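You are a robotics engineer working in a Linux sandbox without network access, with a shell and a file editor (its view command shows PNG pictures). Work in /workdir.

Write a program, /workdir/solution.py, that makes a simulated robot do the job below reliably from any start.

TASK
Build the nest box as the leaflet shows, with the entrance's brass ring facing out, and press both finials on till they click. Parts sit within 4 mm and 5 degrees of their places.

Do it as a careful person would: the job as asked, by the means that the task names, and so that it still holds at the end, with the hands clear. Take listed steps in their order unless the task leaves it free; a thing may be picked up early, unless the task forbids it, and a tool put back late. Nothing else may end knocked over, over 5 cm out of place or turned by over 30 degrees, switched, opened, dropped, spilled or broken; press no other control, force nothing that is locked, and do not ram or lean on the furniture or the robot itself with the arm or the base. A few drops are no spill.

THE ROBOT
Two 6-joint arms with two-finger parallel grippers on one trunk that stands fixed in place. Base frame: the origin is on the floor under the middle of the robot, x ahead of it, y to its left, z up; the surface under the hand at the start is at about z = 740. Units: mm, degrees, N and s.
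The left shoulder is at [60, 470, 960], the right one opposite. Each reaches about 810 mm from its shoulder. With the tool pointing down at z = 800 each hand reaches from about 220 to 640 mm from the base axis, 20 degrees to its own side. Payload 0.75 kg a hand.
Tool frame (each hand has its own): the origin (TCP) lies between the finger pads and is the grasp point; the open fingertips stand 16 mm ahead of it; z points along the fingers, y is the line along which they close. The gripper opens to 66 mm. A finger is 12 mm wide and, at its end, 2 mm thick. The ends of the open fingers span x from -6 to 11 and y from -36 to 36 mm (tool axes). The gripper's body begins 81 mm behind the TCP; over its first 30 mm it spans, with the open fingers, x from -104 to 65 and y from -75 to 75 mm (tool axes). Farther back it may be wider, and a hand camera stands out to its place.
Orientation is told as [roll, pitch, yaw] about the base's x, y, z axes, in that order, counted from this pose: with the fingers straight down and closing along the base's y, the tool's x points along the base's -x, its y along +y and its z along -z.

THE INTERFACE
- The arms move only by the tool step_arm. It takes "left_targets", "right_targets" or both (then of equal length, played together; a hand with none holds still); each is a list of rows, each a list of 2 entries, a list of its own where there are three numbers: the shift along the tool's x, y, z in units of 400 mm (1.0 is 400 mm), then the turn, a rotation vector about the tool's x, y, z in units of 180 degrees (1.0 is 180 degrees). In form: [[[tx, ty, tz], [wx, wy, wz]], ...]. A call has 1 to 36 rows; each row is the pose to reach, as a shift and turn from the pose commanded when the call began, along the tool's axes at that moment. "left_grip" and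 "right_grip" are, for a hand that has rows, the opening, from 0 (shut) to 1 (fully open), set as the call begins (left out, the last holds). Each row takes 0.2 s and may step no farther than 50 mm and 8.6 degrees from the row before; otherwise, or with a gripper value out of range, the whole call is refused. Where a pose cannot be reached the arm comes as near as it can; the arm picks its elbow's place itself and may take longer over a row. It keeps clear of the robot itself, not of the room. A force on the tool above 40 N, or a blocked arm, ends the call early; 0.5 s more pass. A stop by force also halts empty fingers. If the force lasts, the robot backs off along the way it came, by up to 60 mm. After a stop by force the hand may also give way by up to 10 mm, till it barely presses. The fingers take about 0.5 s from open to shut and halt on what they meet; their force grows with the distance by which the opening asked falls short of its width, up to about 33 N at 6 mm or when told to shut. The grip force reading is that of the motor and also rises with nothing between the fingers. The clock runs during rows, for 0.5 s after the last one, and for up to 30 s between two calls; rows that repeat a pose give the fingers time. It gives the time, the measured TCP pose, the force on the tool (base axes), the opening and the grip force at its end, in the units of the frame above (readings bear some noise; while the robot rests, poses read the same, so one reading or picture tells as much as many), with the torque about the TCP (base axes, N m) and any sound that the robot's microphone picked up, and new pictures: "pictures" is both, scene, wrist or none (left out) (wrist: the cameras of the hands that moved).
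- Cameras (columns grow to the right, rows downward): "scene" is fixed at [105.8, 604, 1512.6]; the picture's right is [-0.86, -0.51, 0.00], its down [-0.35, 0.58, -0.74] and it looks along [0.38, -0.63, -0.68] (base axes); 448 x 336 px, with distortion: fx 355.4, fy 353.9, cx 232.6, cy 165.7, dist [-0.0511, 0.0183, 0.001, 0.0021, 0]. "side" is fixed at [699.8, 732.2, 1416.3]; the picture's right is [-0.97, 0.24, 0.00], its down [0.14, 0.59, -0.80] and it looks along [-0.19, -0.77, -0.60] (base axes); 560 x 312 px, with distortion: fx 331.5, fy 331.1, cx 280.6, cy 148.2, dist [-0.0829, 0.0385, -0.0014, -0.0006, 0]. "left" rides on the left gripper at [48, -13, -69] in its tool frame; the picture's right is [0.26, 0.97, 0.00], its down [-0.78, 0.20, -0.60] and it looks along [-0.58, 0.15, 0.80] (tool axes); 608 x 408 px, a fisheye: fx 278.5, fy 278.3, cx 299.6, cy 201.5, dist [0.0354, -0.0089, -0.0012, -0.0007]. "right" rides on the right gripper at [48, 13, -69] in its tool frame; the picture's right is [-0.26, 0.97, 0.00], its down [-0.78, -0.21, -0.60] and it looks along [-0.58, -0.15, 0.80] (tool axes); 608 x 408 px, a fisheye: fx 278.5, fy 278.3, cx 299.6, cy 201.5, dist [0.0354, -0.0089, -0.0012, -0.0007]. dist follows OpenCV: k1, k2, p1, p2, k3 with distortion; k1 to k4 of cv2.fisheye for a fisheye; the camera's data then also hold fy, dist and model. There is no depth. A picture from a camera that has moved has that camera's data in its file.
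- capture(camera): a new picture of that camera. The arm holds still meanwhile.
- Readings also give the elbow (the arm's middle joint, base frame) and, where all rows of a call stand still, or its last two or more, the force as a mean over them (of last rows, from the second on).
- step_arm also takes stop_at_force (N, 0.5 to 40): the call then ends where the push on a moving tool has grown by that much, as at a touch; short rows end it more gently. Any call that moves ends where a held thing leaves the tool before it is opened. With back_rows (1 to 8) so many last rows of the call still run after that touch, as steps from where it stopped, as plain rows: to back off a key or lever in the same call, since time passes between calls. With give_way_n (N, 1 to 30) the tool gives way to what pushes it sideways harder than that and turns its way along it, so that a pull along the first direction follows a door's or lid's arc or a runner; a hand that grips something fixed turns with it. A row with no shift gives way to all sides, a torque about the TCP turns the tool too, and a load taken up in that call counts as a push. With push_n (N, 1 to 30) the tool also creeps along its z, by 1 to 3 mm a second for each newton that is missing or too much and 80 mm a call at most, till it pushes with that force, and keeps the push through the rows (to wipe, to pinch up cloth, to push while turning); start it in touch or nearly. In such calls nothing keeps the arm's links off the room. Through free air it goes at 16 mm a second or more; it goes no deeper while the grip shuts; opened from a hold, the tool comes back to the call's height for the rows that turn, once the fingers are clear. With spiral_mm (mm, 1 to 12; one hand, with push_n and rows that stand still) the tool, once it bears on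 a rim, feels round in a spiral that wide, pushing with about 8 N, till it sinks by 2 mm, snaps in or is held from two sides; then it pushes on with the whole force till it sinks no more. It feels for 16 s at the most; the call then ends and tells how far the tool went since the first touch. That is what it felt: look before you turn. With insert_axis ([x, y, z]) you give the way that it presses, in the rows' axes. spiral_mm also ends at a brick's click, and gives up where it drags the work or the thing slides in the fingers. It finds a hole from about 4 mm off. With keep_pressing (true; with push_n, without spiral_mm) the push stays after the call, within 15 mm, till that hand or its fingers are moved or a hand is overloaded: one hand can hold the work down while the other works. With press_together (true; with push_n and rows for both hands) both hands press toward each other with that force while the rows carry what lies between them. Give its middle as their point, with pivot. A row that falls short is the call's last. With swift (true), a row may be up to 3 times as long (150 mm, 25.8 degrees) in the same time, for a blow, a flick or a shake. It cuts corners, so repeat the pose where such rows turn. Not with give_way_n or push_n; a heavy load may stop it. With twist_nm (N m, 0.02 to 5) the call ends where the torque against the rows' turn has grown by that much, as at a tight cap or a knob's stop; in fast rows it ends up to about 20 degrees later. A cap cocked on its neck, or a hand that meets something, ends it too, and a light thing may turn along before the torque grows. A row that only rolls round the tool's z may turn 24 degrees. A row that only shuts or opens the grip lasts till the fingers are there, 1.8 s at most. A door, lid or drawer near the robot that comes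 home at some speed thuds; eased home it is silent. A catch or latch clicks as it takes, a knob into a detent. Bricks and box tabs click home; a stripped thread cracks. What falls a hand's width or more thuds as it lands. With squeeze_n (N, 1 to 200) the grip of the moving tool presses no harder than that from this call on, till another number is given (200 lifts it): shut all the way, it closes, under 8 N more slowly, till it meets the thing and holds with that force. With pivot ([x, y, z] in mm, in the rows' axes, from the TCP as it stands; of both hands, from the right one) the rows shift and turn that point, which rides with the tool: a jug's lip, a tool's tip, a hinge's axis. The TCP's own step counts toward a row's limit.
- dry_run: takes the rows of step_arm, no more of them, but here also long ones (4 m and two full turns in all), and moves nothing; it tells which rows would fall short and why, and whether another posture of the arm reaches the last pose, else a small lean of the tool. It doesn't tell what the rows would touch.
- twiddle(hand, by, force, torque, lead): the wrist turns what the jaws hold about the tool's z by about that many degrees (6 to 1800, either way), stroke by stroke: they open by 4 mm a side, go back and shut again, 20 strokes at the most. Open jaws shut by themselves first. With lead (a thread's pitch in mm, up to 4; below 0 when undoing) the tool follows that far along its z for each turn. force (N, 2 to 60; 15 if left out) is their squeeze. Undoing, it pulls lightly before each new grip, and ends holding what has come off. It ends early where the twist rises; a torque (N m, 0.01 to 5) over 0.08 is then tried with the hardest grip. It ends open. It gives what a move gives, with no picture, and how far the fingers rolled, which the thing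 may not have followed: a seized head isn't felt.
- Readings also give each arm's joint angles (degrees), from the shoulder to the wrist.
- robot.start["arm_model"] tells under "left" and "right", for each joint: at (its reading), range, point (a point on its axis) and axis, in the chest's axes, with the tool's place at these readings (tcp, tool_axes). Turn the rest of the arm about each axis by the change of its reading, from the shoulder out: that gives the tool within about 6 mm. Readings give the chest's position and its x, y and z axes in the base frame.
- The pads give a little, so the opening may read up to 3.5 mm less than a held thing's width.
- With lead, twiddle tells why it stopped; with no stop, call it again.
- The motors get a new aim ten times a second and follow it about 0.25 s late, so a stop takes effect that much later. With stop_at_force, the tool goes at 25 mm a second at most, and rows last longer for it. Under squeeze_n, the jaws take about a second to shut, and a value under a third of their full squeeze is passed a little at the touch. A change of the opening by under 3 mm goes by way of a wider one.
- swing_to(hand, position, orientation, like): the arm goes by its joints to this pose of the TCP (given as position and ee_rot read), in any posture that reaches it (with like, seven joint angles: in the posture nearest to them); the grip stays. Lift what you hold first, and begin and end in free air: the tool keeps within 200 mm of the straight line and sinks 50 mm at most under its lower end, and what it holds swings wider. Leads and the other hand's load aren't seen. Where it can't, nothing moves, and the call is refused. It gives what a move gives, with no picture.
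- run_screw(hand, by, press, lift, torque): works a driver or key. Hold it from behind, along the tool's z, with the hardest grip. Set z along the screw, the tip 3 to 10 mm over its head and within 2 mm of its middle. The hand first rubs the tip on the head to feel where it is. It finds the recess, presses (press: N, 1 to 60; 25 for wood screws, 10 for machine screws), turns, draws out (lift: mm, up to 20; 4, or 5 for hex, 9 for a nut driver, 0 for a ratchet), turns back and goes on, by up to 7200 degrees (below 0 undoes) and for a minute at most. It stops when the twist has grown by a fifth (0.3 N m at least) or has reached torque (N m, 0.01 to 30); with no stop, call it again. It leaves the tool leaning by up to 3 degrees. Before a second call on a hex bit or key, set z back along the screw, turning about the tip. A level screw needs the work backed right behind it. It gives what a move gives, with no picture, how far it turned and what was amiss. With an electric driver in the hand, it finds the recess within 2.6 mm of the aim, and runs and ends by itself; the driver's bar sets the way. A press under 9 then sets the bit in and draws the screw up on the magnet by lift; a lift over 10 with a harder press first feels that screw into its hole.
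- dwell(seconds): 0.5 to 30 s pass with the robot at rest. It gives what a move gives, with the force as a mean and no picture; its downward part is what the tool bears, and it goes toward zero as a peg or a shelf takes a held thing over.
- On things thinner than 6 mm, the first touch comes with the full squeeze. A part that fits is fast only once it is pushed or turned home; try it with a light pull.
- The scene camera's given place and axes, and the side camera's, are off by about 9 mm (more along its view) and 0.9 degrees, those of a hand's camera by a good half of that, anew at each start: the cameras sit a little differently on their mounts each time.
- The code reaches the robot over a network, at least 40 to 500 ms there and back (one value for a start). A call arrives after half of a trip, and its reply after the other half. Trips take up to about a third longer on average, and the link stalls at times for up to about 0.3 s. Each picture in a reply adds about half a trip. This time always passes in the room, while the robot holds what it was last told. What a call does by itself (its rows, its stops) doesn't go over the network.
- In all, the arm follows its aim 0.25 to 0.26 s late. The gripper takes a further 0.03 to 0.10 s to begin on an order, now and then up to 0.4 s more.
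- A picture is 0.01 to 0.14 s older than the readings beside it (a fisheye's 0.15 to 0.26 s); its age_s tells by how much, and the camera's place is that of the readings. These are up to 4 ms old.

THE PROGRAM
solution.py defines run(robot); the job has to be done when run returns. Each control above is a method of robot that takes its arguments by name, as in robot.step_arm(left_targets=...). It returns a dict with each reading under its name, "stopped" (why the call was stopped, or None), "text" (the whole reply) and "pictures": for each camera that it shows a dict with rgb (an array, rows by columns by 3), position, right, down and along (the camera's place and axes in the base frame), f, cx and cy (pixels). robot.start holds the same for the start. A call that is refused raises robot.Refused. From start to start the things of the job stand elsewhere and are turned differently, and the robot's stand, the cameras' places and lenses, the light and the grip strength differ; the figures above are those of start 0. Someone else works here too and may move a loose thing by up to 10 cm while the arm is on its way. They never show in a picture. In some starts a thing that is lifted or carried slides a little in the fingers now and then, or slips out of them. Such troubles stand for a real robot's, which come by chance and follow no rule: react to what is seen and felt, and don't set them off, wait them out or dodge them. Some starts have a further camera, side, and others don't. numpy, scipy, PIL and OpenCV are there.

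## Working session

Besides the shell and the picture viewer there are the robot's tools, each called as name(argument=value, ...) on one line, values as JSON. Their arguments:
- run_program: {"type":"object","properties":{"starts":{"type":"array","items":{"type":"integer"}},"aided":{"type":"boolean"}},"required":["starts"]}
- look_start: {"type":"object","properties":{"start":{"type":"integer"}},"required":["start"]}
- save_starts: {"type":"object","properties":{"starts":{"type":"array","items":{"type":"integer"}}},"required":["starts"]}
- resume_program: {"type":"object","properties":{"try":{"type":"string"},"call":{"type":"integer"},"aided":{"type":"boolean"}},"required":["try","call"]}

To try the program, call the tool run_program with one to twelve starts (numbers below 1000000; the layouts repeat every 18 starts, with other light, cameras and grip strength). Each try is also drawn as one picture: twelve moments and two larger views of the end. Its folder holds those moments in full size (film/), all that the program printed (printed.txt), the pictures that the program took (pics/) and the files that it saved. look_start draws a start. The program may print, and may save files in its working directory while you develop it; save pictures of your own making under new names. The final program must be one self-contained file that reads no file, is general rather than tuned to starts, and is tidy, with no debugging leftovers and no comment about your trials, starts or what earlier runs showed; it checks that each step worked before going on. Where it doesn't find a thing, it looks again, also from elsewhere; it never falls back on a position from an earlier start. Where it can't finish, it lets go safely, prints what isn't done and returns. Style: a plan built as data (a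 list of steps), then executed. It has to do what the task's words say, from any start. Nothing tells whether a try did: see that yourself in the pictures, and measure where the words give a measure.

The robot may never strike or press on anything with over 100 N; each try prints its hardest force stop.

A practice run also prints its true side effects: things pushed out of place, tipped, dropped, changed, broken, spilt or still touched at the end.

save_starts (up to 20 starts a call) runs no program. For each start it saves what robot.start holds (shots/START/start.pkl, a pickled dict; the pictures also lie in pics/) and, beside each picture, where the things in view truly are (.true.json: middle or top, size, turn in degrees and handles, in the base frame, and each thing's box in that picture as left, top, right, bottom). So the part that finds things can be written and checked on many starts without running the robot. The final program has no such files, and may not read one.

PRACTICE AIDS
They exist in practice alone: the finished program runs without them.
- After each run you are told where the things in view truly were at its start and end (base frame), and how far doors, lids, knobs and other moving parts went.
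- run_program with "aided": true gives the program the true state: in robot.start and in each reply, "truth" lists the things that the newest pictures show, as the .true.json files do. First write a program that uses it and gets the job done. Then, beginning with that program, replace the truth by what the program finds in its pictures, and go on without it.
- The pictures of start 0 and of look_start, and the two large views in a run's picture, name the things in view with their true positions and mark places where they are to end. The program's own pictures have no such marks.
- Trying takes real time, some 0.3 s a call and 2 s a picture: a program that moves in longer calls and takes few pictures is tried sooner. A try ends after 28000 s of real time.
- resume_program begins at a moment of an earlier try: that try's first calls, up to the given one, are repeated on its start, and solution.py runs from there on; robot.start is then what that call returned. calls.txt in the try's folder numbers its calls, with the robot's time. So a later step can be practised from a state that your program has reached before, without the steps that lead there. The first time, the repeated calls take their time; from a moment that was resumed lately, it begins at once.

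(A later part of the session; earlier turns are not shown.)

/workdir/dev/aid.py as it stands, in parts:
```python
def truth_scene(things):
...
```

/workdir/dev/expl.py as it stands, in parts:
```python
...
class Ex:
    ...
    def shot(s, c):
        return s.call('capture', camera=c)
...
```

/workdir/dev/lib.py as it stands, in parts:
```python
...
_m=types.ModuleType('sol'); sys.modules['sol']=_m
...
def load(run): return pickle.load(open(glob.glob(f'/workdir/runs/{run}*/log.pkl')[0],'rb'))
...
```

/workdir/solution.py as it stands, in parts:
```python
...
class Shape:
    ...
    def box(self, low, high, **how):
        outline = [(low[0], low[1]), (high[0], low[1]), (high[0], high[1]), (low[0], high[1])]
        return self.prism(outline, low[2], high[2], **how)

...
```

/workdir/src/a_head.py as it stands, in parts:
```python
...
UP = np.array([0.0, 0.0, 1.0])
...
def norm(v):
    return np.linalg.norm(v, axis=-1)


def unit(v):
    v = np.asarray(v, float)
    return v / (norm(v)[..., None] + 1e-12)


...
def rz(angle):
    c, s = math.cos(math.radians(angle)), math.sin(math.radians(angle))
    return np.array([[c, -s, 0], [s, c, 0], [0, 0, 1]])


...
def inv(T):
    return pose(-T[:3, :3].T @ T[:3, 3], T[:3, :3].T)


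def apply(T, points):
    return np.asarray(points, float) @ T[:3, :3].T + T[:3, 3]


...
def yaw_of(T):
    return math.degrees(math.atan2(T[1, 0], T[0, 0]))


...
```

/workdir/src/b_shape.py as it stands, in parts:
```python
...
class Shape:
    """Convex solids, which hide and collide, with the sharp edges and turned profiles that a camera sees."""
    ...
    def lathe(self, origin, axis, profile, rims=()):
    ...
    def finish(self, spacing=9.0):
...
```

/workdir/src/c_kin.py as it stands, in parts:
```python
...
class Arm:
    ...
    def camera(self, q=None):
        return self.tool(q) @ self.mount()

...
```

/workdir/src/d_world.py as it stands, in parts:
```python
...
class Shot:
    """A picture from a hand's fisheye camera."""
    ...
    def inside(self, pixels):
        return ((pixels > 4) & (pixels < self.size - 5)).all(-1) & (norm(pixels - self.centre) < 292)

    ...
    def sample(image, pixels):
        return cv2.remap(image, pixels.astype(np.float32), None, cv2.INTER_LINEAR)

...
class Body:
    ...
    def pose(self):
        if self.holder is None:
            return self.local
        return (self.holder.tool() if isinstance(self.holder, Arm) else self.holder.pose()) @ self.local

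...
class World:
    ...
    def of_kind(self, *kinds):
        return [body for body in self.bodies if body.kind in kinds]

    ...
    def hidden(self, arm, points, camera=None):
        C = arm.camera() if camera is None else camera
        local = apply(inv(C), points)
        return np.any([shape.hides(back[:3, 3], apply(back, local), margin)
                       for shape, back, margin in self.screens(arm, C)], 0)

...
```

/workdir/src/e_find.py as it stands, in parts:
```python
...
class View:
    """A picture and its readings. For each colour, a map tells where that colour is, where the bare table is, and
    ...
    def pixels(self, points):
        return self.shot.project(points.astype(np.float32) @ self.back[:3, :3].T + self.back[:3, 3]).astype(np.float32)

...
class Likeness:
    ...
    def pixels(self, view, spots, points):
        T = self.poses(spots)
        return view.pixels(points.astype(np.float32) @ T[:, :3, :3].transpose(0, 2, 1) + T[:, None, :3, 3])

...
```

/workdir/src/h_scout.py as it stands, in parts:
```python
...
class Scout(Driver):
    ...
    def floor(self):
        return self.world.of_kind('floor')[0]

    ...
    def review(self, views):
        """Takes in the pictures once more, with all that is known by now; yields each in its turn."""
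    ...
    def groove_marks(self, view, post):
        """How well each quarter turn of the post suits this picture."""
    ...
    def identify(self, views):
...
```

```bash
cd /workdir; sed -n 1,270p src/j_skills.py
```

```text
# ---------------------------------------------------------------- handling

class Handler(Scout):

    def hold_look(self, arm, *questions, slip=1.0):
        """Measures anew how the part lies between the fingers."""
        part = arm.held
        self.world.loosen(part, SLIP * slip, pad_frame(part))
        self.audit(self.look(arm, slid(part), *questions))
        note('  held', part.fit, twist_of(part.local @ arm.grip.T), arm.width)

    def sight(self, arm, part, grip, width):
        """Brings the open hand before the part, and makes sure that it is where it was thought to be."""
        for _ in range(3 if part.carrier() else 1):
            planned = part.pose() @ grip.T
            self.reach(arm, [backed(planned), planned], width)
            view = self.look(arm, *strayed(part))
            self.audit(view)
            note('  sighted', part.fit, part.marks.seen, miss_of(planned, part.pose() @ grip.T))
            if any(body.lost for body in self.world.bodies):
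                break
            if part.fit > 0.45 and norm((part.pose() @ grip.T - planned)[:3, 3]) < 14:
                return view
        else:
            part.lost = part.holder is None
        raise Trouble('things are not where they were')

    def take(self, arm, part, grip, tight=False):
        view = self.sight(arm, part, grip, grip.loosed if tight else grip.open)
        if part.kind == 'post' and not tight and not part.carrier():
            marks = self.groove_marks(view, part)
            note('  grooves', marks - marks.max())
            if marks.max() > marks[0] + 10:
                self.world.relabel(part, 'post', 90 * marks.argmax())
                raise Trouble('the grooves of the post face another way')
        goal = part.pose() @ grip.T
        axis = unit(goal[:3, 3] - backed(goal)[:3, 3])
        near = shifted(goal, -axis * (RUN + 12))
        self.glide(arm, near, trust=0.8)
        self.glide(arm, goal, 4, near, trust=0.6)
        for _ in range(4):
            across, along = stray(arm.tool(), goal, apply(goal, PAD), axis)
            note('  at grip', across, along)
            if across < 1.8 and abs(along) < 1.8:
                break
            self.run_up(arm, goal, axis, 0.6)
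        self.close_on(arm, part, grip, max(across, abs(along)) < 5)

    def close_on(self, arm, part, grip, there=True):
        width = arm.width
        if there:
            self.grip(arm, 0)
        note('  width', arm.width, self.reply[arm.name + '_finger_force'])
        if not there or not self.gripped(arm, grip):
            self.let_go(arm, width)
            self.world.loosen(part, ON_TABLE * 3)
            part.lost = part.holder is None
            raise Trouble('the fingers did not get hold of the %s' % part.kind)
        off = twist_of(inv(grip.T) @ inv(part.pose()) @ arm.tool()) * [1, 0, 1, 0, 1, 0]
        local = inv(grip.T @ nudge(off))
        part.origin = (part.holder, part.local)
        self.world.put(part, local, [1.2, 0.3, 1.2, 1, 1.5, 1], arm, inv(local) @ pose(PAD))
        arm.held, arm.grip = part, grip

    @staticmethod
    def gripped(arm, grip):
        return abs(arm.width + 1 - grip.width) < 3.5

    def let_go(self, arm, width, aside=0 * UP):
        arm.held = None
        self.glide(arm, shifted(arm.tool(), aside), width=width, rest=2, trust=0)
        self.glide(arm, backed(arm.tool()), 9)

    def lift(self, arm):
        self.glide(arm, shifted(arm.tool(), UP * LIFT), 7)
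        before = arm.held.middle()[2]
        self.hold_look(arm)
        if before - arm.held.middle()[2] > 4:
            self.glide(arm, shifted(arm.tool(), UP * (before - arm.held.middle()[2])), 7)

    def carry(self, arm, *poses):
        self.reach(arm, [T @ inv(arm.held.local) for T in poses])
        self.hold_look(arm)

    def lower(self, arm, goal):
        """Lets the part down to the pose goal and lets go of it there."""
        world, part = self.world, arm.held
        self.carry(arm, shifted(goal, UP * LIFT), goal)
        self.glide(arm, shifted(goal, UP * 22) @ inv(part.local), 8)
        self.glide(arm, shifted(goal, -UP) @ inv(part.local), 3, trust=0)
        miss = miss_of(part.pose(), goal)
        note('  down', miss)
        if miss[2] < -3:
            self.push(arm, -3 * UP, part.middle())
        self.relax(arm)
        miss *= [1, 1, 0, 0, 0, 1]
        world.lay(part, pose(goal[:3, 3] - miss[:3], turn(-miss[3:]) @ goal[:3, :3]))
        self.let_go(arm, arm.grip.open)
        self.audit(self.look(arm, shoved(part)))
        note('MOVED', part.fit, miss_of(part.pose(), goal))

    def set_down(self, move, goal):
        price, part, arm, grip, _ = move
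        note('MOVE', part.kind, arm.name, price, grip.T[:3, 3], part.middle(), goal[:2, 3], yaw_of(goal))
        self.take(arm, part, grip)
        self.lift(arm)
        self.lower(arm, goal)

    def pass_on(self, first, second, T):
        """One hand takes a part and holds it out for the other."""
        note('PASS', first.arm.name, first.price, second.price, T[:3, 3], first.grip.T[:3, 2], second.grip.T[:3, 2])
        part, giver = first.part, first.arm
        self.take(giver, part, first.grip)
        origin = part.origin
        self.lift(giver)
        self.park(second.arm)
        self.carry(giver, T)
        self.take(second.arm, part, second.grip)
        part.origin = origin
        self.let_go(giver, first.grip.open + 10)
        self.park(giver)

    def drag(self, move, goal):
        world = self.world
        price, floor, arm, grip, _ = move
        note('DRAG', arm.name, price, grip.T[:3, 3])
        self.take(arm, floor, grip)
        world.hand_over(floor, None)
        self.glide(arm, shifted(goal @ grip.T, UP * 2), 6, trust=0)
        self.relax(arm)
        there = arm.tool() @ inv(grip.T)
        world.put(floor, pose((*there[:2, 3], TABLE), rz(yaw_of(there))), ON_TABLE * [2, 2, 1, 1, 1, 8], None,
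                  pose(grip.T[:3, 3]))
        self.let_go(arm, grip.loosed)
        self.audit(self.look(arm, shoved(floor)))
        note('floor', floor.fit, twist_of(floor.pose()), twist_of(goal))

    def find_lost(self):
        for body in self.world.bodies:
            if body.lost:
                self.relocate(body)

    def seek_dropped(self, part):
        world = self.world
        world.put(part, part.origin[1], found_doubt(part.kind), part.origin[0])
        self.inspect(part.middle(), shoved(part))
        if part.fit < 0.55:
            if part.kind not in LYING:
                raise Hopeless('the %s has fallen where it cannot be picked up' % part.kind)
            part.lost = True


# ---------------------------------------------------------------- putting together

TAP, LEAN, CLICK_FORCES = 8.5, 16.0, (6, 10, 15, 21, 28)


def leaning(place, side, angle, edge, height):
    """A wall's pose over its grooves when it leans to one side; edge and height tell where its lowest edge is."""
    return place.T @ pose((0, side * edge, place.depth + height), rx(-side * angle)) @ pose((0, -4 * side, 0))


class Fitting:
    """The work of putting the part that an arm holds into its place."""

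    def __init__(self, builder, arm, base, place, same):
        self.builder, self.world, self.arm = builder, builder.world, arm
        self.base, self.place, self.same = base, place, same
        self.part, self.grip, self.helper = arm.held, arm.grip, self.world.other(arm)
        self.sights, self.runs = [], 0
        self.axis = builder.floor.pose()[:3, :3] @ place.axis
        self.start = place.at(place.depth)
        if place.depth > 100:
            self.side = min((1, -1), key=lambda side: arm.strain(self.tool(leaning(place, side, LEAN, 1, RUN))))
            self.start = leaning(place, self.side, LEAN, 1, 0)

    def tool(self, T):
        """The tool's pose that puts the part at T in the floor board's frame."""
        return self.place.frame(self.world) @ T @ self.same @ inv(self.part.local)

    def mouth(self):
        return apply(self.place.frame(self.world), self.place.mouth)

    def off(self, T):
        return stray(self.arm.tool(), self.tool(T), self.mouth(), self.axis)

    def depth(self):
        return self.off(self.place.at(self.place.depth))[1]

    def state(self):
        return twist_of(inv(self.place.frame(self.world) @ self.place.T) @ self.part.pose() @ inv(self.same))

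    def come(self, past, trust):
        self.builder.run_up(self.arm, self.tool(self.start), self.axis, trust, self.mouth().mean(0), past)

    def push(self, force):
        self.builder.push(self.arm, self.axis * force, self.mouth().mean(0))

    def course(self):
        """Poses of the tool all along the way that it will go."""
        place = self.place
        tools = [self.tool(place.at(out)) for out in np.linspace(place.depth + RUN, 0, 2 + int(place.depth / 50))]
        return [shifted(self.tool(self.start), -self.axis * (HOVER + RUN))] + tools + [backed(tools[-1])]

    def watch(self, anew=False, slip=0.4, enough=0.85):
        """Looks at the part and its place with the other hand's camera, if need be from several sides; tells whether
        both could be made out."""
        builder, part = self.builder, self.part
        self.world.loosen(part, SLIP * slip, pad_frame(part))
        for elsewhere in (anew, True, True):
            if elsewhere:
                postures = [self.arm.q] + [builder.joints(self.arm, T) for T in self.course()]
                builder.face(self.helper, self.mouth() - self.axis * 5, 170,
                             lambda way: 60 * abs(way @ self.axis - 0.6), shun=self.sights[-2:], others=postures)
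                self.sights.append(unit(self.mouth().mean(0) - self.helper.camera()[:3, 3]))
            builder.audit(builder.look(self.helper, slid(part, enough), shoved(self.base)))
            note('  watched', part.fit, self.world.clarity(self.base).fit, self.state(), self.sights[-1] if elsewhere else '')
            if min(part.fit, self.world.clarity(self.base).fit) > 0.55:
                return True
            if self.base.lost:
                break
        return False

    def make_sure(self, anew):
        if not self.watch(anew):
            self.base.lost |= self.base.kind == 'floor' and self.world.clarity(self.base).fit < 0.5
            raise Trouble('could not make out the %s at its place' % self.part.kind)

    def bring(self):
        """Takes the part to above its place, with room to spare in case it has slid down on the way."""
        builder, course = self.builder, self.course()
        above = shifted(course[0], UP * 22)
        builder.reach(self.arm, course if self.arm.solve(above) is None else [above] + course)
        builder.hold_look(self.arm, shoved(self.base))
        fit, seen, _, _ = self.world.clarity(self.base)
        if self.base.lost:
            builder.relocate(self.base)
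            self.bring()
        elif self.part.fit < 0.6 or (seen > 60 and fit < 0.5):
            self.make_sure(True)

    def hover(self, anew):
        self.come(-HOVER - 3, 0.8)
        self.make_sure(anew)
        for _ in range(4):
            self.come(-HOVER, 0.5)
            note('  hover', self.off(self.start))
            if self.off(self.start)[0] < 1.6:
                break

    def rock_in(self):
        """Dips the leaning wall's lowest edge into the grooves, draws it against their side and rights the wall."""
        arm, builder = self.arm, self.builder
        steps = [(LEAN, 1, h, 0) for h in (1.5, -1)] + [(LEAN, 1, -1.5, dip) for dip in (2, 4)]
        steps += [(LEAN, edge, -1.5, 4) for edge in (4, 7, 10, 13)]
        steps += [(LEAN * left, edge, h, 5) for left, edge, h in zip(
            np.linspace(0.9, 0, 10), (13, 12, 11, 10, 10, 9, 8, 7, 5, 4), np.linspace(-2, -7, 10))]
        lever = math.radians(norm((self.mouth().mean(0) - arm.shoulder)[:2]))
        path = [builder.joints(arm, self.tool(leaning(self.place, self.side, *step))) + [0, dip / lever, 0, 0, 0, 0]
                for *step, dip in steps]
        builder.follow(arm, path, trust=0)

    def enter(self):
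        """Tries to start the part in its place; tells whether it went in."""
        if self.place.depth > 100:
            self.rock_in()
        else:
            self.come(TAP, 0)
```

```bash
cd /workdir; sed -n 271,520p src/j_skills.py
```

```text
            if 1.2 < self.depth() < 5:
                note('  half', self.state())
                self.push(5)
        self.world.jostle(self.base)
        note('  felt', self.state())
        if self.place.depth > 20 and self.depth() > 4:
            self.builder.hold_look(self.arm, slip=2)
            if not self.watch(enough=0.7) or self.off(self.place.at(self.place.depth))[0] > 5:
                note('  tap', self.state(), 'beside')
                return False
        note('  tap', self.state(), 'IN' if self.depth() > 4.5 else '--')
        return self.depth() > 4.5

    def drive_home(self):
        """Takes the part the rest of the way; tells whether it sits."""
        arm, builder, depth = self.arm, self.builder, self.place.depth
        home, out = self.tool(self.place.T), depth - self.depth()
        while out > 0:
            step = min(out + 1, 32)
            builder.glide(arm, shifted(home, -self.axis * (out - step)), 5, shifted(home, -self.axis * out), trust=0)
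            out -= step
            note('  in', out, self.state(), arm.force)
            if depth - self.depth() - out > 9:
                break
        for force in CLICK_FORCES if self.place.kind == 'finial' else (2.5 if self.place.kind == 'perch' else 4, 7):
            if self.clicked() or (force == 7 and self.depth() > depth + 1.2 - self.place.slack):
                break
            self.push(force)
            note('  push', force, self.state(), arm.force, arm.width)
        builder.relax(arm)
        self.world.jostle(self.base)
        seen = self.watch(slip=1.5, enough=0.6)
        if not self.sits():
            self.builder.hold_look(self.arm, slip=2)
        note('  seated', self.state(), seen, self.sits())
        return self.clicked() or (seen and self.sits())

    def clicked(self):
        return self.place.kind == 'finial' and any('snap' in sound or 'click' in sound for sound in self.builder.sounds)

    def sits(self):
        across, along = self.off(self.place.T)
        return across < 5 and along > -self.place.slack

    def withdraw(self):
        out = max(0.0, self.depth()) + HOVER + 4
        self.builder.glide(self.arm, shifted(self.arm.tool(), -self.axis * out), 6, trust=0)
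        self.builder.hold_look(self.arm, slip=2)
        self.builder.glide(self.arm, self.course()[0], 12)

    def insert(self):
        across, along = self.off(self.place.at(self.place.depth))
        if across < 15 and -HOVER < along < self.place.depth + 5:
            if along > 4.5 and self.drive_home():
                return
            self.withdraw()
        self.bring()
        for attempt in range(6):
            self.hover(attempt % 2 == 0)
            if self.enter() and self.drive_home():
                return
            self.withdraw()
        raise Trouble('the %s would not go into its place' % self.place.kind)

    def stays(self):
        """Looks whether the part that has been let go is still in its place."""
        builder, part, place = self.builder, self.part, self.place
        self.world.loosen(part, np.ones(6))
        for arm in (self.arm, self.helper):
            builder.audit(builder.look(arm, settled(part)))
            goal = place.frame(self.world) @ place.T @ self.same
            across, along = stray(part.pose(), goal, self.mouth() + self.axis * place.depth, self.axis)
            note('DONE', part.fit, part.marks.seen, across, along, self.state())
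            if part.fit > 0.45 and across < 5 and along > -3:
                return True
        return False

    def run(self):
        self.runs += 1
        self.builder.sounds.clear()
        regripped = not self.arm.held
        if regripped:
            self.builder.take(self.arm, self.part, self.grip, tight=True)
        self.insert()
        self.world.hand_over(self.part, self.base)
        self.builder.let_go(self.arm, self.grip.loosed, -self.axis * (3 if self.place.kind == 'roof' else 0))
        if not self.stays() and not regripped:
            raise Trouble('the %s did not stay in its place' % self.place.kind)


class Builder(Handler):

    def __init__(self, robot):
        super().__init__(robot)
        self.site, self.failed, self.fitting = None, set(), None

    def untried(self, arm, grip):
        return not grip.loose and (arm, grip) not in self.failed

    def fetch(self, place):
        """Takes a part in a grip that will do for its place, and tells that move."""
        world = self.world
        for _ in range(3):
            frame = place.frame(world)
            parts = [part for part in world.of_kind(place.kind) if part.home is None]
            target, sources = seat(world, parts[0], place, frame), [resting(world, part, part.pose()) for part in parts]
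            move = min(filter(None, (cheapest(source, target, self.untried) for source in sources)),
                       key=lambda move: move.price, default=None)
            direct = move.price if move else math.inf
            if direct < 8:
                break
            if place.kind not in ('finial', 'perch'):
                price, first, second, T = min((passing(source, target, self.untried) for source in sources),
                                              key=lambda option: option[0])
                if price + 3 < direct:
                    self.failed.add((second.arm, second.grip))
                    self.pass_on(first, second, T)
                    return second
            if place.kind not in LYING:
                break
            area = footprint(self.floor.shape, frame)
            price, first, spot = min((staging(world, part, place, frame, area) for part in parts),
                                     key=lambda option: option[0])
            if price >= direct:
                break
            self.set_down(first, spot)
            self.find_lost()
        if move is None:
            raise Trouble('found no way to take the %s to its place' % place.kind)
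        note('FIT', place.kind, round(move.price, 1), move.arm.name, move.part.middle(), 'z',
             (move.part.pose() @ move.grip.T)[:3, 2], move.grip.T[:3, 3])
        self.failed.add((move.arm, move.grip))
        self.take(move.arm, move.part, move.grip)
        self.lift(move.arm)
        return move

    def fit(self, place):
        if self.fitting is None:
            move = self.fetch(place)
            self.fitting = Fitting(self, move.arm, self.floor, place, SAME[place.kind][move.way])
        self.fitting.run()
        self.fitting.part.home, self.fitting = place.T @ self.fitting.same, None
        self.world.jostle(self.floor, 0.2)
        self.failed.clear()

    def put_back(self, arm):
        """Returns the part in the hand to where it came from, or else leaves it on the table."""
        part = arm.held
        holder, local = part.origin
        if holder is not None:
            return Fitting(self, arm, holder, Berth(part.kind, holder, local), np.eye(4)).run()
        if arm.strain(local @ inv(part.local)) == math.inf:
            return self.set_aside(arm)
        return self.lower(arm, local)

    def set_aside(self, arm):
        world, part = self.world, arm.held
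        for _, T in free_spots(world, part, footprint(HOUSE, self.floor.pose())):
            spot = resting(world, part, T)
            move = cheapest(spot, spot, lambda other, grip: other is arm and grip is arm.grip)
            if move and move.price < 20:
                return self.lower(arm, T @ SAME[part.kind][move.way])
        raise Trouble('found nowhere to put the %s down' % part.kind)

    def recover(self):
        """Makes ready for another try. A part that is on its way to its place gets a second run in the same grip."""
        fitting = self.fitting
        for arm in self.world.arms:
            part = arm.held
            if part is self.floor:
                part.lost = True
                self.let_go(arm, arm.grip.loosed)
            elif part and not self.holds(arm):
                self.fitting = None
                self.let_go(arm, arm.grip.open)
                self.seek_dropped(part)
            elif part and not (fitting and (fitting.runs < 2 or not self.returnable(arm))):
                self.fitting = None
                self.put_back(arm)
        if fitting and fitting is self.fitting and not fitting.arm.held and fitting.runs > 1:
            self.fitting = None
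            self.seek_dropped(fitting.part)

    @staticmethod
    def returnable(arm):
        holder, local = arm.held.origin
        return holder is None or arm.strain(holder.pose() @ local @ inv(arm.held.local)) < 20

    def give_up(self):
        """Empties the hands and takes them clear, as far as that still goes."""
        for arm, skill in itertools.product(self.world.arms, (self.put_back, self.set_aside)):
            if arm.held:
                    skill(arm)
            self.retire()

    def clear_site(self, places):
        """Chooses a site within reach of both arms and sets aside the parts that lie in the way."""
        world, floor = self.world, self.floor
        self.site = site = site_for(world)
        note('SITE', site[:2, 3])
        for _ in range(10):
            self.find_lost()
            swept = footprint(floor.shape, floor.pose(), site)
            parts = [part for part in world.of_kind(*LYING) if in_way(world, part, site, swept)]
            if not parts:
                return
            for part in parts:
                place = next(place for place in places if place.kind == part.kind)
                _, move, spot = staging(world, part, place, site, swept)
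                if move:
                    self.set_down(move, spot)
                    break
            else:
                break
        raise Trouble('found no way to clear the table')

    def prepare(self, places):
        """Draws the floor board to a cleared site."""
        world, floor = self.world, self.floor
        self.clear_site(places)
        for _ in range(5):
            self.find_lost()
            miss = miss_of(floor.pose(), self.site)
            if norm(miss[:3]) < 12 and abs(miss[5]) < 5:
                return
            source = Station(world, floor, [[floor.pose()]])
            for share in (1, 0.6, 0.3):
                goal = blend(floor.pose(), self.site, share)
                move = cheapest(source, Station(world, floor, [[blend(floor.pose(), goal, 0.5), goal]]))
                if move:
                    self.drag(move, goal)
                    break
        raise Trouble('the floor board could not be brought within reach')

    def retire(self):
        for arm in sorted(self.world.arms, key=lambda arm: -arm.tool()[2, 3]):
            self.park(arm)
```

```bash
cd /workdir/dev; cat mk.sh; cat c8.py; echo ------; cat looks.py; echo -----; cat t30.py; echo ----; cat t29.py; echo; cat lib.py | head -60; cat /tmp/a.txt | tail
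```

```text
#!/bin/bash
# mk.sh experiment.py : build a development solution
cd /workdir/dev; cat ../src/[a-y]_*.py aid.py dbg.py "$@" > ../solution.py; python -m py_compile ../solution.py
from lib import *
import lib
np.set_printoptions(precision=0)
marks=[]
lib._m.note=lambda *a:marks.append(a)
TR=pickle.load(open('truths.pkl','rb'))
for run in sys.argv[1:]:
    k=int(run.split('start')[1]); L=load(run); d=Scout(types.SimpleNamespace(start=L[0][2])); w=d.world; t0=time.time(); marks.clear()
    V=[View(a,Shot(L[0][2]['pictures'][a.name]),L[0][2]) for a in w.arms]
    for n,kw,r in L[1:]:
        if len(V)>=10: break
        if n=='capture': V.append(View(w.arms[kw['camera']=='right'],Shot(r['pictures'][kw['camera']]),d.reply))
        else:
            d.reply=r
            for c in ('left','right'):
                if c in r['pictures']: V.append(View(w.arms[c=='right'],Shot(r['pictures'][c]),r))
    d.further_views=lambda v:iter(()); d.face=lambda *a,**k:False
    try: d.identify(V)
    except Trouble as e: print(e)
    tr=truth_scene(TR[k%18]); off=(d.floor.pose()-tr[[t[0] for t in tr].index('floor')][1])[:3,3]; bad=[]
    for kind,T in [t for t in tr if w.of_kind(t[0])]:
        b=min(w.of_kind(kind),key=lambda b:norm((b.pose()-T)[:3,3])); e=(b.pose()-T)[:3,3]-off; p={'post':360,'perch':360,'entrance':360,'finial':1,'floor':90}.get(kind,180)
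        dy=(yaw_of(b.pose())-yaw_of(T)+p/2)%p-p/2
        if norm(e)>3.5 or abs(dy)>4.5: bad.append((kind,e,round(dy)))
    print(run,off,bad,[(b.middle()[:2],round(yaw_of(b.pose()))) for b in w.of_kind('leaflet')],round(time.time()-t0))
    print('    ',' '.join('%s %.2f/%.2f'%(a[1][:2],a[2],a[3]) for a in marks if a[0]=='  hunt'))
------
from lib import *
def world_at(L,e):
    st=e['before']; w=World(L[0][2]); w.table=st['table']
    for a,d in zip(w.arms,st['arms']): a.__dict__.update({k:(x.copy() if isinstance(x,np.ndarray) else x) for k,x in d.items()})
    for k,local,h,home in st['bodies']: b=w.add(k,local,np.ones(6)); b.home=home
    for b,(k,local,h,home) in zip(w.bodies,st['bodies']): b.holder=None if h is None else w.arms[h=='right'] if isinstance(h,str) else w.bodies[h]
    for a,h in zip(w.arms,st['held']):
        if h: a.held=w.bodies[h[0]]; a.grip=types.SimpleNamespace(T=h[2])
    w.cov=st['cov'].copy(); arm=w.arms[e['arm']=='right']
    return w,arm,Shot(L[e['n']][2]['pictures'][e['arm']])
def looks(run): return load(run),pickle.load(open(f'/tmp/looks/{run}.pkl','rb'))
-----
from t25 import *
ims=[]
for run in ('019_start71','019_start62','019_start61','019_start69'):
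    L,E=looks(run)
    for k,e in enumerate(E):
        if e['why'][0]=='take' and len(e['qs'])==2 and e['before']['bodies'][e['qs'][1][1]][0]=='post':
            w,arm,shot=world_at(L,e); b=w.bodies[e['qs'][1][1]]; c=shot.project(apply(inv(arm.camera())@b.pose(),[0,0,115])).astype(int)
            im=np.pad(shot.rgb,((100,100),(100,100),(0,0)))[c[1]:c[1]+200,c[0]:c[0]+200]; ims.append(cv2.resize(((im/255.)**.6*255).astype(np.uint8),None,fx=2,fy=2,interpolation=cv2.INTER_CUBIC))
save(grid(ims,4))
----
"""gain of the best guess in every look"""
from t25 import *
merit=World.merit; log=[]
def m2(w,b,prior):
    v=merit(w,b,prior); c=w.clarity(b); log.append((b,v,c.fit,c.sought,b.local.copy(),b.middle())); return v
World.merit=m2
for run in sys.argv[1:]:
    L,E=looks(run)
    for k,e in enumerate(E):
        if not e['qs']: continue
        log.clear(); w,arm,shot,qs,_=redo(L,E,k)
        for q,(name,i,_) in zip(qs,e['qs']):
            l=[x for x in log if x[0] is q.body][1:]
            if len(l)<2: continue
            best=max(l[1:],key=lambda x:x[1]); b=q.body; gain=best[1]-l[0][1]; d=norm(apply(best[4],b.shape.corners)-apply(l[0][4],b.shape.corners)).max()
            tr=[t for t in L[e['n']][2].get('truth',[]) if b.kind[:4] in t['name']]; z=min(tr,key=lambda t:norm(b.middle()-t['centre']))['centre'][2] if tr else 0
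            if gain>1 and d>2: print(run[9:],e['n'],e['why'][0],name,b.kind,'gain %.1f sought %.0f d %.1f fit %.2f>%.2f dz %.1f>%.1f'%(gain,l[0][3],d,l[0][2],best[2],l[0][5][2]-z,best[5][2]-z),flush=True)

import os
os.environ.setdefault('OMP_NUM_THREADS','1'); os.environ.setdefault('OPENBLAS_NUM_THREADS','1')
import glob, pickle, json, time, sys, types
_m=types.ModuleType('sol'); sys.modules['sol']=_m
for _f in sorted(glob.glob('/workdir/src/[a-y]_*.py')): exec(compile(open(_f).read(),_f,'exec'),_m.__dict__)
globals().update({k:v for k,v in _m.__dict__.items() if not k.startswith('__')})
np.set_printoptions(suppress=True,linewidth=200,precision=2)
exec(open('/workdir/dev/aid.py').read())
def start_truth(s):
    seen={}
    for f in glob.glob(f'/workdir/shots/{s%18}/pics/*.true.json'):
        for t in json.load(open(f))['things']: seen[(t['name'],tuple(t['centre']))]=t
    return [seen[k] for k in sorted(seen)]
def save(im,f='/workdir/v/m.png'): cv2.imwrite(f,im[...,::-1])
def grid(ims,cols):
    h=max(i.shape[0] for i in ims);w=max(i.shape[1] for i in ims)
    W=np.zeros((h*((len(ims)+cols-1)//cols),w*cols,3),np.uint8)
    for k,i in enumerate(ims): W[(k//cols)*h:(k//cols)*h+i.shape[0],(k%cols)*w:(k%cols)*w+i.shape[1]]=i
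    return W
def load(run): return pickle.load(open(glob.glob(f'/workdir/runs/{run}*/log.pkl')[0],'rb'))
COL=dict(floor=(230,160,70),post=(120,70,30),wall=(220,200,120),entrance=(255,220,0),gable=(240,220,170),roof=(0,160,160),ridge=(255,255,255),finial=(255,0,0),perch=(150,70,30))
def topdown(things,text='',s=.4,extra=()):
    im=np.full((int(660*s),int(1250*s),3),(70,100,90),np.uint8)
    px=lambda P:np.c_[(625-P[:,1])*s,(830-P[:,0])*s].round().astype(np.int32)
    for y in (470,-470): cv2.circle(im,tuple(px(np.array([[60,y]]))[0].tolist()),int(590*s),(100,130,160),1)
    for k,T in sorted(things,key=lambda t:'rack' not in t[0]):
        cv2.fillConvexPoly(im,cv2.convexHull(px(apply(T,SHAPES[k].corners))),COL.get(k,(170,150,110)))
    for P in extra: cv2.polylines(im,[cv2.convexHull(px(P))],True,(255,0,255),1)
    cv2.putText(im,text,(4,16),0,.5,(255,255,0),1); im[-1]=0; im[:,-1]=0
    return im
71 228 hold_look slid entrance gain 2.5 sought 55 d 2.0 fit 0.82>0.85 dz -1.1>-1.1
71 234 watch slid entrance gain 2.6 sought 40 d 2.5 fit 0.89>0.92 dz 0.3>1.0
71 238 hold_look slid entrance gain 2.7 sought 40 d 3.2 fit 0.83>0.87 dz -1.0>-1.2
```

```bash
cd /workdir/dev; cat aid.py dbg.py sum.sh; cat t24.py; cat t27.py; ls /workdir/runs | tail -40
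```

```text
def truth_scene(things):
    out=[];posts=[];walls=[];roofs=[]
    for t in things:
        n=t['name'];c=np.array(t['centre'],float);y=t['yaw']
        if 'floor' in n: out.append(['floor',pose(c-[0,0,9],rz(y))])
        elif 'post' in n: out.append(['post',pose(c-[0,0,68],rz(y))]);posts.append(c)
        elif 'wall' in n: out.append(['entrance' if 'entr' in n else 'wall',pose(c-[0,0,69],rz(y))]);walls.append(c)
        elif 'gable' in n: out.append(['gable',pose([c[0],c[1],740],rz(y))])
        elif 'roof' in n: out.append(['roof',pose(c-[0,0,55])]);roofs.append(c)
        elif 'ridge' in n: out.append(['ridge',pose([c[0],c[1],740],rz(y))])
        elif 'finial' in n: out.append(['finial',pose([c[0],c[1],740])])
        elif 'perch' in n: out.append(['perch',pose([c[0],c[1],746.6],rz(y+90))@pose([9,0,0])])
    if len(posts)==4: out.append(['post rack',pose([*np.mean(posts,0)[:2],740])])
    if len(walls)==4: out.append(['wall rack',pose([*np.mean(walls,0)[:2],740])])
    if len(roofs)==2: out.append(['roof rack',pose([*np.mean(roofs,0)[:2],740])])
    return out
def seed(world,things):
    for k,T in truth_scene(things):
        d=np.array([.7,.7,.3,.5,.5,1]) if k in('post','wall','entrance','roof','perch') else ON_TABLE*.7
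        world.add(k,T,d)
def overlay(world,arm,shot,z=1.5,text=''):
    im=cv2.resize(shot.rgb,None,fx=z,fy=z,interpolation=cv2.INTER_CUBIC)
    for b,t in world.traces(arm,shot,[0,1]+world.bodies,0.016).items():
        col=(0,255,255) if not isinstance(b,Body) else (0,255,0) if b.fit>=.5 else (255,0,255)
        for u,v in t.pixels: cv2.circle(im,(int((u+.5)*z*4-2),int((v+.5)*z*4-2)),3,col,-1,cv2.LINE_AA,2)
    cv2.putText(im,text,(4,16),0,.5,(255,255,0),1)
    return im
import pickle, time, os
np.set_printoptions(suppress=True,linewidth=200,precision=1)
class Tap:
    def __init__(s,robot): s.r=robot; s.start=robot.start; s.Refused=robot.Refused; s.log=[('start',{},robot.start)]
    def __getattr__(s,n):
        def f(**kw):
            r=getattr(s.r,n)(**kw); s.log.append((n,kw,r))
            odd=[k for k in r if not k.startswith(('left_','right_','chest','left joints','right joints','stopped in')) and k not in('time','text','stopped','pictures','truth','taken','stops so far')]
            if r.get('stopped') or odd: note('  !',r.get('stopped'),{k:r[k] for k in odd})
            return r
        return f
def keep(d,name):
    w=d.world; st=dict(cov=w.cov,table=w.table,arms=[{k:v for k,v in a.__dict__.items() if k not in('held','grip')} for a in w.arms],
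        bodies=[(b.kind,b.local,None if b.holder is None else b.holder.name if isinstance(b.holder,Arm) else w.bodies.index(b.holder),b.home) for b in w.bodies])
    pickle.dump(st,open(name+'.pkl','wb')); note('KEPT',name,'time',d.reply['time'])
def note(*a):
    def f(x): return round(float(x),2) if isinstance(x,float) else tuple(map(f,x)) if isinstance(x,tuple) else x
    with open('notes.txt','a') as o: print(len(TAPPED.log)-1,*map(f,a),file=o)
    if a[0]=='STEP': keep(D,f'k{a[1]}')
    if a[0]=='STEP' and a[1]==globals().get('LAST',99): raise SystemExit
Plain,plain_run=Builder,run
class Builder(Plain):
    def __init__(d,r):
        global D
        D=d; Plain.__init__(d,r)
    def look(d,arm,*q):
        v=Plain.look(d,arm,*q); n=len(d.robot.log)-1
        cv2.imwrite(f'o{n:04d}.jpg',overlay(d.world,arm,v.shot,1.5,f'{n} {arm.name}')[...,::-1])
        bad=[f'{b.kind}:{b.fit*100:.0f}/{b.marks.seen}' for b in d.world.bodies if b.marks.seen>25 and b.fit<.5]
        if bad: note('   poor',*bad)
        return v
def run(robot):
    global TAPPED
    TAPPED=Tap(robot); t0=time.time(); pickle.dump(robot.start,open('start.pkl','wb'))
    try: plain_run(TAPPED)
    except SystemExit: pass
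    except Exception as e:
        import traceback; note(traceback.format_exc()); print('FAILED',repr(e))
    finally:
        keep(D,'last'); pickle.dump(TAPPED.log,open('log.pkl','wb')); print('real',round(time.time()-t0),'cpu',round(time.process_time()))
#!/bin/bash
# one line per run: taps per part, and anything odd
for d in /workdir/runs/$1*; do echo -n "== $(basename $d): "; awk '/ FIT /{printf " %s%s%.0f",substr($3,1,2),toupper(substr($5,1,1)),$4} / PASS /{printf " H%.0f+%.0f",$4,$5} / MOVE /{printf " M-%s",substr($3,1,2)} / DRAG /{printf " D"} /  tap /{printf "%s",($NF=="IN")?"":"."} /  seated .*False/{printf "?"} / DONE /{if($3<0.5||$5>3||$6<-2)printf "[%s %s %s %s]",$1,$3,$5,$6} /snap/{printf "*";next} /RELOCATED/{printf " <%s reloc %s>",$1,$3} /TROUBLE|Error|Trouble|  ! /{printf " <%s>",substr($0,1,90)} /KEPT last/{printf " | call %s t %s\n",$1,$5}' $d/notes.txt; done
"""dumps the filter's state before and after each look of a run: t24.py build run..."""
from replay import *
import inspect
for run in sys.argv[2:]:
    m=build('/workdir/bak/'+sys.argv[1]); R=Replay(run); out=[]; made={}
    def wrap(name):
        f=getattr(m,name)
        def g(body,*a):
            q=f(body,*a); made[id(q)]=(name,body,a,q); return q
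        setattr(m,name,g)
    for name in('slid','shoved','settled'): wrap(name)
    plain=m.Driver.look
    def look(d,arm,*qs):
        w=d.world; why=[f.function for f in inspect.stack(0)[1:5]]
        before=dict(cov=w.cov.copy(),table=w.table,arms=[{k:(x.copy() if isinstance(x,np.ndarray) else x) for k,x in a.__dict__.items() if k not in('held','grip')} for a in w.arms],
            held=[None if not a.held else (w.bodies.index(a.held),m.GRIPS[a.held.kind].index(a.grip),a.grip.T) for a in w.arms],
            bodies=[(b.kind,b.local,None if b.holder is None else b.holder.name if isinstance(b.holder,m.Arm) else w.bodies.index(b.holder),b.home) for b in w.bodies])
        n=R.n+1; v=plain(d,arm,*qs)
        out.append(dict(n=n,arm=arm.name,why=why,before=before,marks=[(b.fit,b.marks.seen) for b in w.bodies],after=[b.local for b in w.bodies],qs=[(made[id(q)][0],w.bodies.index(q.body),made[id(q)][2]) for q in qs]))
        return v
    m.Driver.look=look
    try: m.run(R)
    except Over: pass
    except Exception as e: print(run,repr(e))
    pickle.dump(out,open(f'/tmp/looks/{run}.pkl','wb')); print(run,R.n,len(R.log),len(out),flush=True)
"""all looks of the runs with the present source; prints what differs"""
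from t25 import *
for run in sys.argv[1:]:
    L,E=looks(run); fits={}; G=[]
    for k,e in enumerate(E):
        if not e['qs']: continue
        name,i,_=e['qs'][-1] if e['qs'][-1][0]=='settled' else e['qs'][0]
        if e['why'][0]=='take' and name=='shoved' and len(e['qs'])==2: i=e['qs'][1][1]
        n=e['n']; why=e['why'][0]; old=e['marks'][i][0]
        w,arm,shot,qs,asked=redo(L,E,k); b=w.bodies[i]; before=e['before']['bodies'][i][1]
        diff=norm(apply(b.local,b.shape.corners)-apply(e['after'][i],b.shape.corners)).max()
        fits.setdefault(why,[]).append((b.fit,old))
        if why=='take' and b.kind=='post' and not b.carrier():
            d=Scout.__new__(Scout); d.world=w; m=d.groove_marks(View(arm,shot,None),b); G.append((m-m.max()).round().astype(int).tolist())
        if diff>2.5 or b.fit<.6 or asked:
            tr=[t for t in L[n][2].get('truth',[]) if b.kind[:4] in t['name']]; tr=min(tr,key=lambda t:norm(b.middle()-t['centre'])) if tr else None
            print(run[9:],n,why,b.kind,'fit %.2f old %.2f'%(b.fit,old),'W' if asked else '','new',twist_of(b.local@inv(before)),'old',twist_of(e['after'][i]@inv(before)),tr and ('dz %.1f tilt %.1f/%d'%(b.middle()[2]-tr['centre'][2],tilt_of(b.pose()),tr['tilt'])),flush=True)
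    print(run,{k:np.mean(v,0).round(2).tolist() for k,v in fits.items()},G,flush=True)
013_start3
014_start0
015_start0
015_start15
015_start2
015_start3
016_start18
016_start19
016_start20
016_start21
016_start22
016_start23
016_start25
016_start26
016_start28
016_start30
016_start31
016_start34
017_start36
017_start38
017_start46
017_start49
018_start39
018_start40
018_start41
018_start43
018_start45
018_start49
018_start50
018_start56
019_start45
019_start50
019_start60
019_start61
019_start62
019_start63
019_start65
019_start66
019_start69
019_start71
```

```bash
cd /workdir/dev; mkdir -p /tmp/sv; cat > t31.py <<'EOF'
"""caches the survey's pictures with the fitted world, for the groove test"""
from lib import *
import lib, copy
lib._m.note=lambda *a:None
TR=pickle.load(open('truths.pkl','rb'))
class Done(Exception): pass
for run in sys.argv[1:]:
    k=int(run.split('start')[1]); L=load(run); d=Scout(types.SimpleNamespace(start=L[0][2])); w=d.world
    V=[View(a,Shot(L[0][2]['pictures'][a.name]),L[0][2]) for a in w.arms]
    for n,kw,r in L[1:]:
        if len(V)>=10: break
        if n=='capture': V.append(View(w.arms[kw['camera']=='right'],Shot(r['pictures'][kw['camera']]),d.reply))
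        else:
            d.reply=r
            for c in ('left','right'):
                if c in r['pictures']: V.append(View(w.arms[c=='right'],Shot(r['pictures'][c]),r))
    d.further_views=lambda v:iter(()); d.face=lambda *a,**k:False
    tr=truth_scene(TR[k%18]); out=[]
    def tell(views):
        posts=w.of_kind('post'); off=(d.floor.pose()-tr[[t[0] for t in tr].index('floor')][1])[:3,3]
        for v in d.review(views):
            q=[round((yaw_of(min((T for kk,T in tr if kk=='post'),key=lambda T:norm((b.pose()-T)[:3,3]-off)))-yaw_of(b.pose()))/90)%4 for b in posts]
            out.append((copy.deepcopy(w),v.arm.name,dict(rgb=v.shot.rgb,dist=v.shot.k,f=v.shot.focal[0],fy=v.shot.focal[1],cx=v.shot.centre[0],cy=v.shot.centre[1]),q,[d.groove_marks(v,b) for b in posts]))
        raise Done
    d.tell_apart=tell
    try: d.identify(V)
    except Done: pickle.dump(out,open(f'/tmp/sv/{run}.pkl','wb'))
    except Trouble as e: print(run,e)
    print(run,out and out[0][3],flush=True)
EOF
nohup python t31.py $(ls ../runs | grep -E '^01[6-9]_' | sort -r) > /tmp/b.txt 2>&1 &
sleep 100; cat /tmp/b.txt; cat t25.py
```

```text
019_start71 [1, 2, 3, 1]
019_start69 [3, 1, 0, 3]
019_start66 [3, 1, 0, 3]
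019_start65 [3, 1, 0, 3]
019_start63 [1, 2, 3, 1]
"""redoes the looks of a run with the present source: t25.py filter run..."""
from looks import *
import lib
np.set_printoptions(precision=1)
def redo(L,E,k):
    e=E[k]; w,arm,shot=world_at(L,e); asked=[]
    def witness(other):
        asked.append(1)
        p=next(x for x in E[k::-1] if x['arm']==other.name)
        return Shot(L[p['n']][2]['pictures'][other.name])
    qs=[getattr(lib,n)(w.bodies[i],*a) for n,i,a in e['qs']]
    w.weigh(arm,shot,qs,witness); return w,arm,shot,qs,asked
if __name__=='__main__':
  cond=sys.argv[1]
  for run in sys.argv[2:]:
    L,E=looks(run)
    for k,e in enumerate(E):
        if not e['qs']: continue
        name,i,_=e['qs'][-1] if e['qs'][-1][0]=='settled' else e['qs'][0]; kind=e['before']['bodies'][i][0]; n=e['n']; why=e['why'][0]; old=e['marks'][i][0]
        if not eval(cond): continue
        w,arm,shot,qs,asked=redo(L,E,k); b=w.bodies[i]; before=e['before']['bodies'][i][1]
        tr=[t for t in L[n][2].get('truth',[]) if kind[:4] in t['name']]; tr=min(tr,key=lambda t:norm(b.middle()-t['centre'])) if tr else None
        print(run[9:],n,why,kind,'fit %.2f old %.2f'%(b.fit,old),'W' if asked else '','new',twist_of(b.local@inv(before)) if b.carrier() else '','old',twist_of(e['after'][i]@inv(before)) if b.carrier() else '',tr and ('dz %.1f tilt %.1f/%d'%(b.middle()[2]-tr['centre'][2],tilt_of(b.pose()),tr['tilt'])),flush=True)
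```

```bash
cd /workdir/dev; sleep 240; cat /tmp/b.txt | wc -l; cat > t32.py <<'EOF'
"""groove scores on cached survey pictures and take sightings"""
from looks import *
import lib
BLOCK=Shape().box((-14,-14,0),(14,14,140)).lathe((0,0,140),UP,[(4.4,0),(4.4,12)]).finish()
def feats(w,view,post):
    """per side: rows of (is top, pixel size, centre, n1, n2 tones)"""
    T=post.pose(); shape=post.shape; post.shape=BLOCK; out=[]
    for yaw in range(0,360,90):
        rows=[(x,0,140.2) for x in (10.3,12)]+[(14.2,0,z) for z in range(10,136,12)]
        P=apply(T@pose(R=rz(yaw)),np.array(rows)[:,None]+np.outer([-9.2,-2.4,0,2.4,9.2],[0,1,0]))
        px=view.pixels(P); ok=view.shot.inside(px).all(1)&~w.hidden(view.arm,P.reshape(-1,3)).reshape(-1,5).any(1)
        tone=view.shot.sample(view.tone,px)
        eye=apply(inv(T@pose(R=rz(yaw))),view.arm.camera()[:3,3]); way=unit(eye-np.array(rows))
        out.append((ok,norm(px[:,0]-px[:,-1]),tone,way))
    post.shape=shape
    return out
if __name__=='__main__':
    D=[]
    for f in sorted(glob.glob('/tmp/sv/*.pkl')):
        for vi,(w,name,pic,q,old) in enumerate(pickle.load(open(f,'rb'))):
            arm=w.arms[name=='right']; v=View(arm,Shot(pic),None); v.back=inv(arm.camera()).astype(np.float32)
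            for pi,b in enumerate(w.of_kind('post')): D.append((f[8:-4],pi,vi,q[pi],feats(w,v,b),old[pi]))
    pickle.dump(D,open('/tmp/gf.pkl','wb')); print(len(D))
EOF
python t32.py
```

```text
17
680
```

```bash
cd /workdir/dev; cat > t33.py <<'EOF'
import pickle,numpy as np,collections
np.set_printoptions(precision=3,suppress=True,linewidth=200)
D=pickle.load(open('/tmp/gf.pkl','rb'))
R=collections.defaultdict(list)
for run,pi,vi,q,F,old in D:
    for s,(ok,size,tone,way) in enumerate(F):
        g=(s-q)%4 in(0,1); l=tone.mean(2)
        for r in np.nonzero(ok)[0]:
            n=(l[r,0]+l[r,4])/2; c=l[r,1:4]-n
            R['top' if r<2 else 'side',min(int(size[r]//4),4),g].append((c.mean(),np.abs(c).max(),abs(l[r,0]-l[r,4]),c[1],c.min()))
for k in sorted(R):
    a=np.array(R[k]); print(k,len(a),'mean',np.percentile(a[:,0],[10,50,90]),'maxabs',np.percentile(a[:,1],[10,50,90]),'n diff',np.percentile(a[:,2],[50,90]))
EOF
python t33.py
```

```text
('side', 1, False) 256 mean [-0.074  0.013  0.089] maxabs [0.027 0.063 0.147] n diff [0.189 0.336]
('side', 1, True) 208 mean [-0.298 -0.07   0.101] maxabs [0.046 0.155 0.424] n diff [0.23  0.609]
('side', 2, False) 812 mean [-0.082  0.008  0.103] maxabs [0.024 0.061 0.162] n diff [0.135 0.298]
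('side', 2, True) 823 mean [-0.837 -0.279  0.084] maxabs [0.069 0.355 1.007] n diff [0.128 0.374]
('side', 3, False) 1344 mean [-0.104 -0.007  0.072] maxabs [0.021 0.064 0.164] n diff [0.078 0.249]
('side', 3, True) 1099 mean [-0.973 -0.719 -0.061] maxabs [0.176 0.817 1.161] n diff [0.098 0.287]
('side', 4, False) 921 mean [-0.104 -0.008  0.069] maxabs [0.019 0.064 0.162] n diff [0.075 0.284]
('side', 4, True) 731 mean [-0.983 -0.683 -0.073] maxabs [0.208 0.79  1.162] n diff [0.085 0.266]
('top', 1, False) 66 mean [-0.03   0.014  0.042] maxabs [0.018 0.04  0.059] n diff [0.058 0.153]
('top', 1, True) 64 mean [-0.746 -0.521 -0.33 ] maxabs [0.381 0.624 0.892] n diff [0.077 0.144]
('top', 2, False) 171 mean [-0.053 -0.007  0.037] maxabs [0.014 0.036 0.092] n diff [0.051 0.136]
('top', 2, True) 145 mean [-1.171 -0.807 -0.371] maxabs [0.486 0.978 1.414] n diff [0.069 0.168]
('top', 3, False) 224 mean [-0.144 -0.03   0.024] maxabs [0.022 0.06  0.169] n diff [0.076 0.197]
('top', 3, True) 123 mean [-1.359 -0.93  -0.422] maxabs [0.616 1.092 1.627] n diff [0.098 0.201]
('top', 4, False) 433 mean [-0.091 -0.033  0.013] maxabs [0.02  0.062 0.118] n diff [0.067 0.232]
('top', 4, True) 450 mean [-1.445 -0.942  0.09 ] maxabs [0.186 1.105 1.572] n diff [0.088 0.168]
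```

```bash
cd /workdir/dev; cat > t33.py <<'EOF'
import pickle,numpy as np,collections,sys
np.set_printoptions(precision=1,suppress=True,linewidth=200)
D=pickle.load(open(sys.argv[1] if sys.argv[1:] else '/tmp/gf.pkl','rb'))
for top,mode in ((3,'mean'),(3,'min'),(6,'min')):
  V=collections.defaultdict(lambda:np.zeros(4)); O=collections.defaultdict(lambda:np.zeros(4)); single=[]
  for run,pi,vi,q,F,old in D:
    m=[]
    for s,(ok,size,tone,way) in enumerate(F):
        l=tone.mean(2); n=(l[:,0]+l[:,4])/2 if mode=='mean' else np.minimum(l[:,0],l[:,4]); dark=n-l[:,1:4].mean(1)
        m.append((((dark/0.3).clip(0,1)-0.35)*np.r_[top,top,np.ones(len(l)-2)]*(ok&(size>6))).sum())
    m=np.array(m); v=np.roll(m+np.roll(m,-1),-q); V[run,pi]+=v; O[run,pi]+=np.roll(old,-q); single.append(v[0]-v[1:].max())
  print(top,mode,'new',np.sort([v[0]-v[1:].max() for v in V.values()])[:10],'single',np.sort(single)[:8])
print('old',np.sort([v[0]-v[1:].max() for v in O.values()])[:10],len(O))
EOF
python t33.py
```

```text
3 mean new [-0.6  1.3  2.2  2.4  2.9  3.4  3.6  3.9  4.6  5. ] single [-4.2 -4.  -3.2 -3.1 -2.8 -2.4 -2.2 -1.9]
3 min new [3.7 6.  6.3 7.2 7.4 8.1 8.4 8.5 8.6 8.8] single [-3.1 -2.6 -2.6 -2.5 -2.5 -2.5 -2.4 -2.4]
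6 min new [ 5.4  8.4  9.2  9.8 11.1 12.2 12.6 13.2 13.6 13.7] single [-6.1 -5.7 -3.2 -3.1 -2.6 -2.5 -2.5 -2.4]
old [ 3.   6.4 24.5 26.4 29.6 30.1 31.2 34.9 35.6 36.5] 68
```

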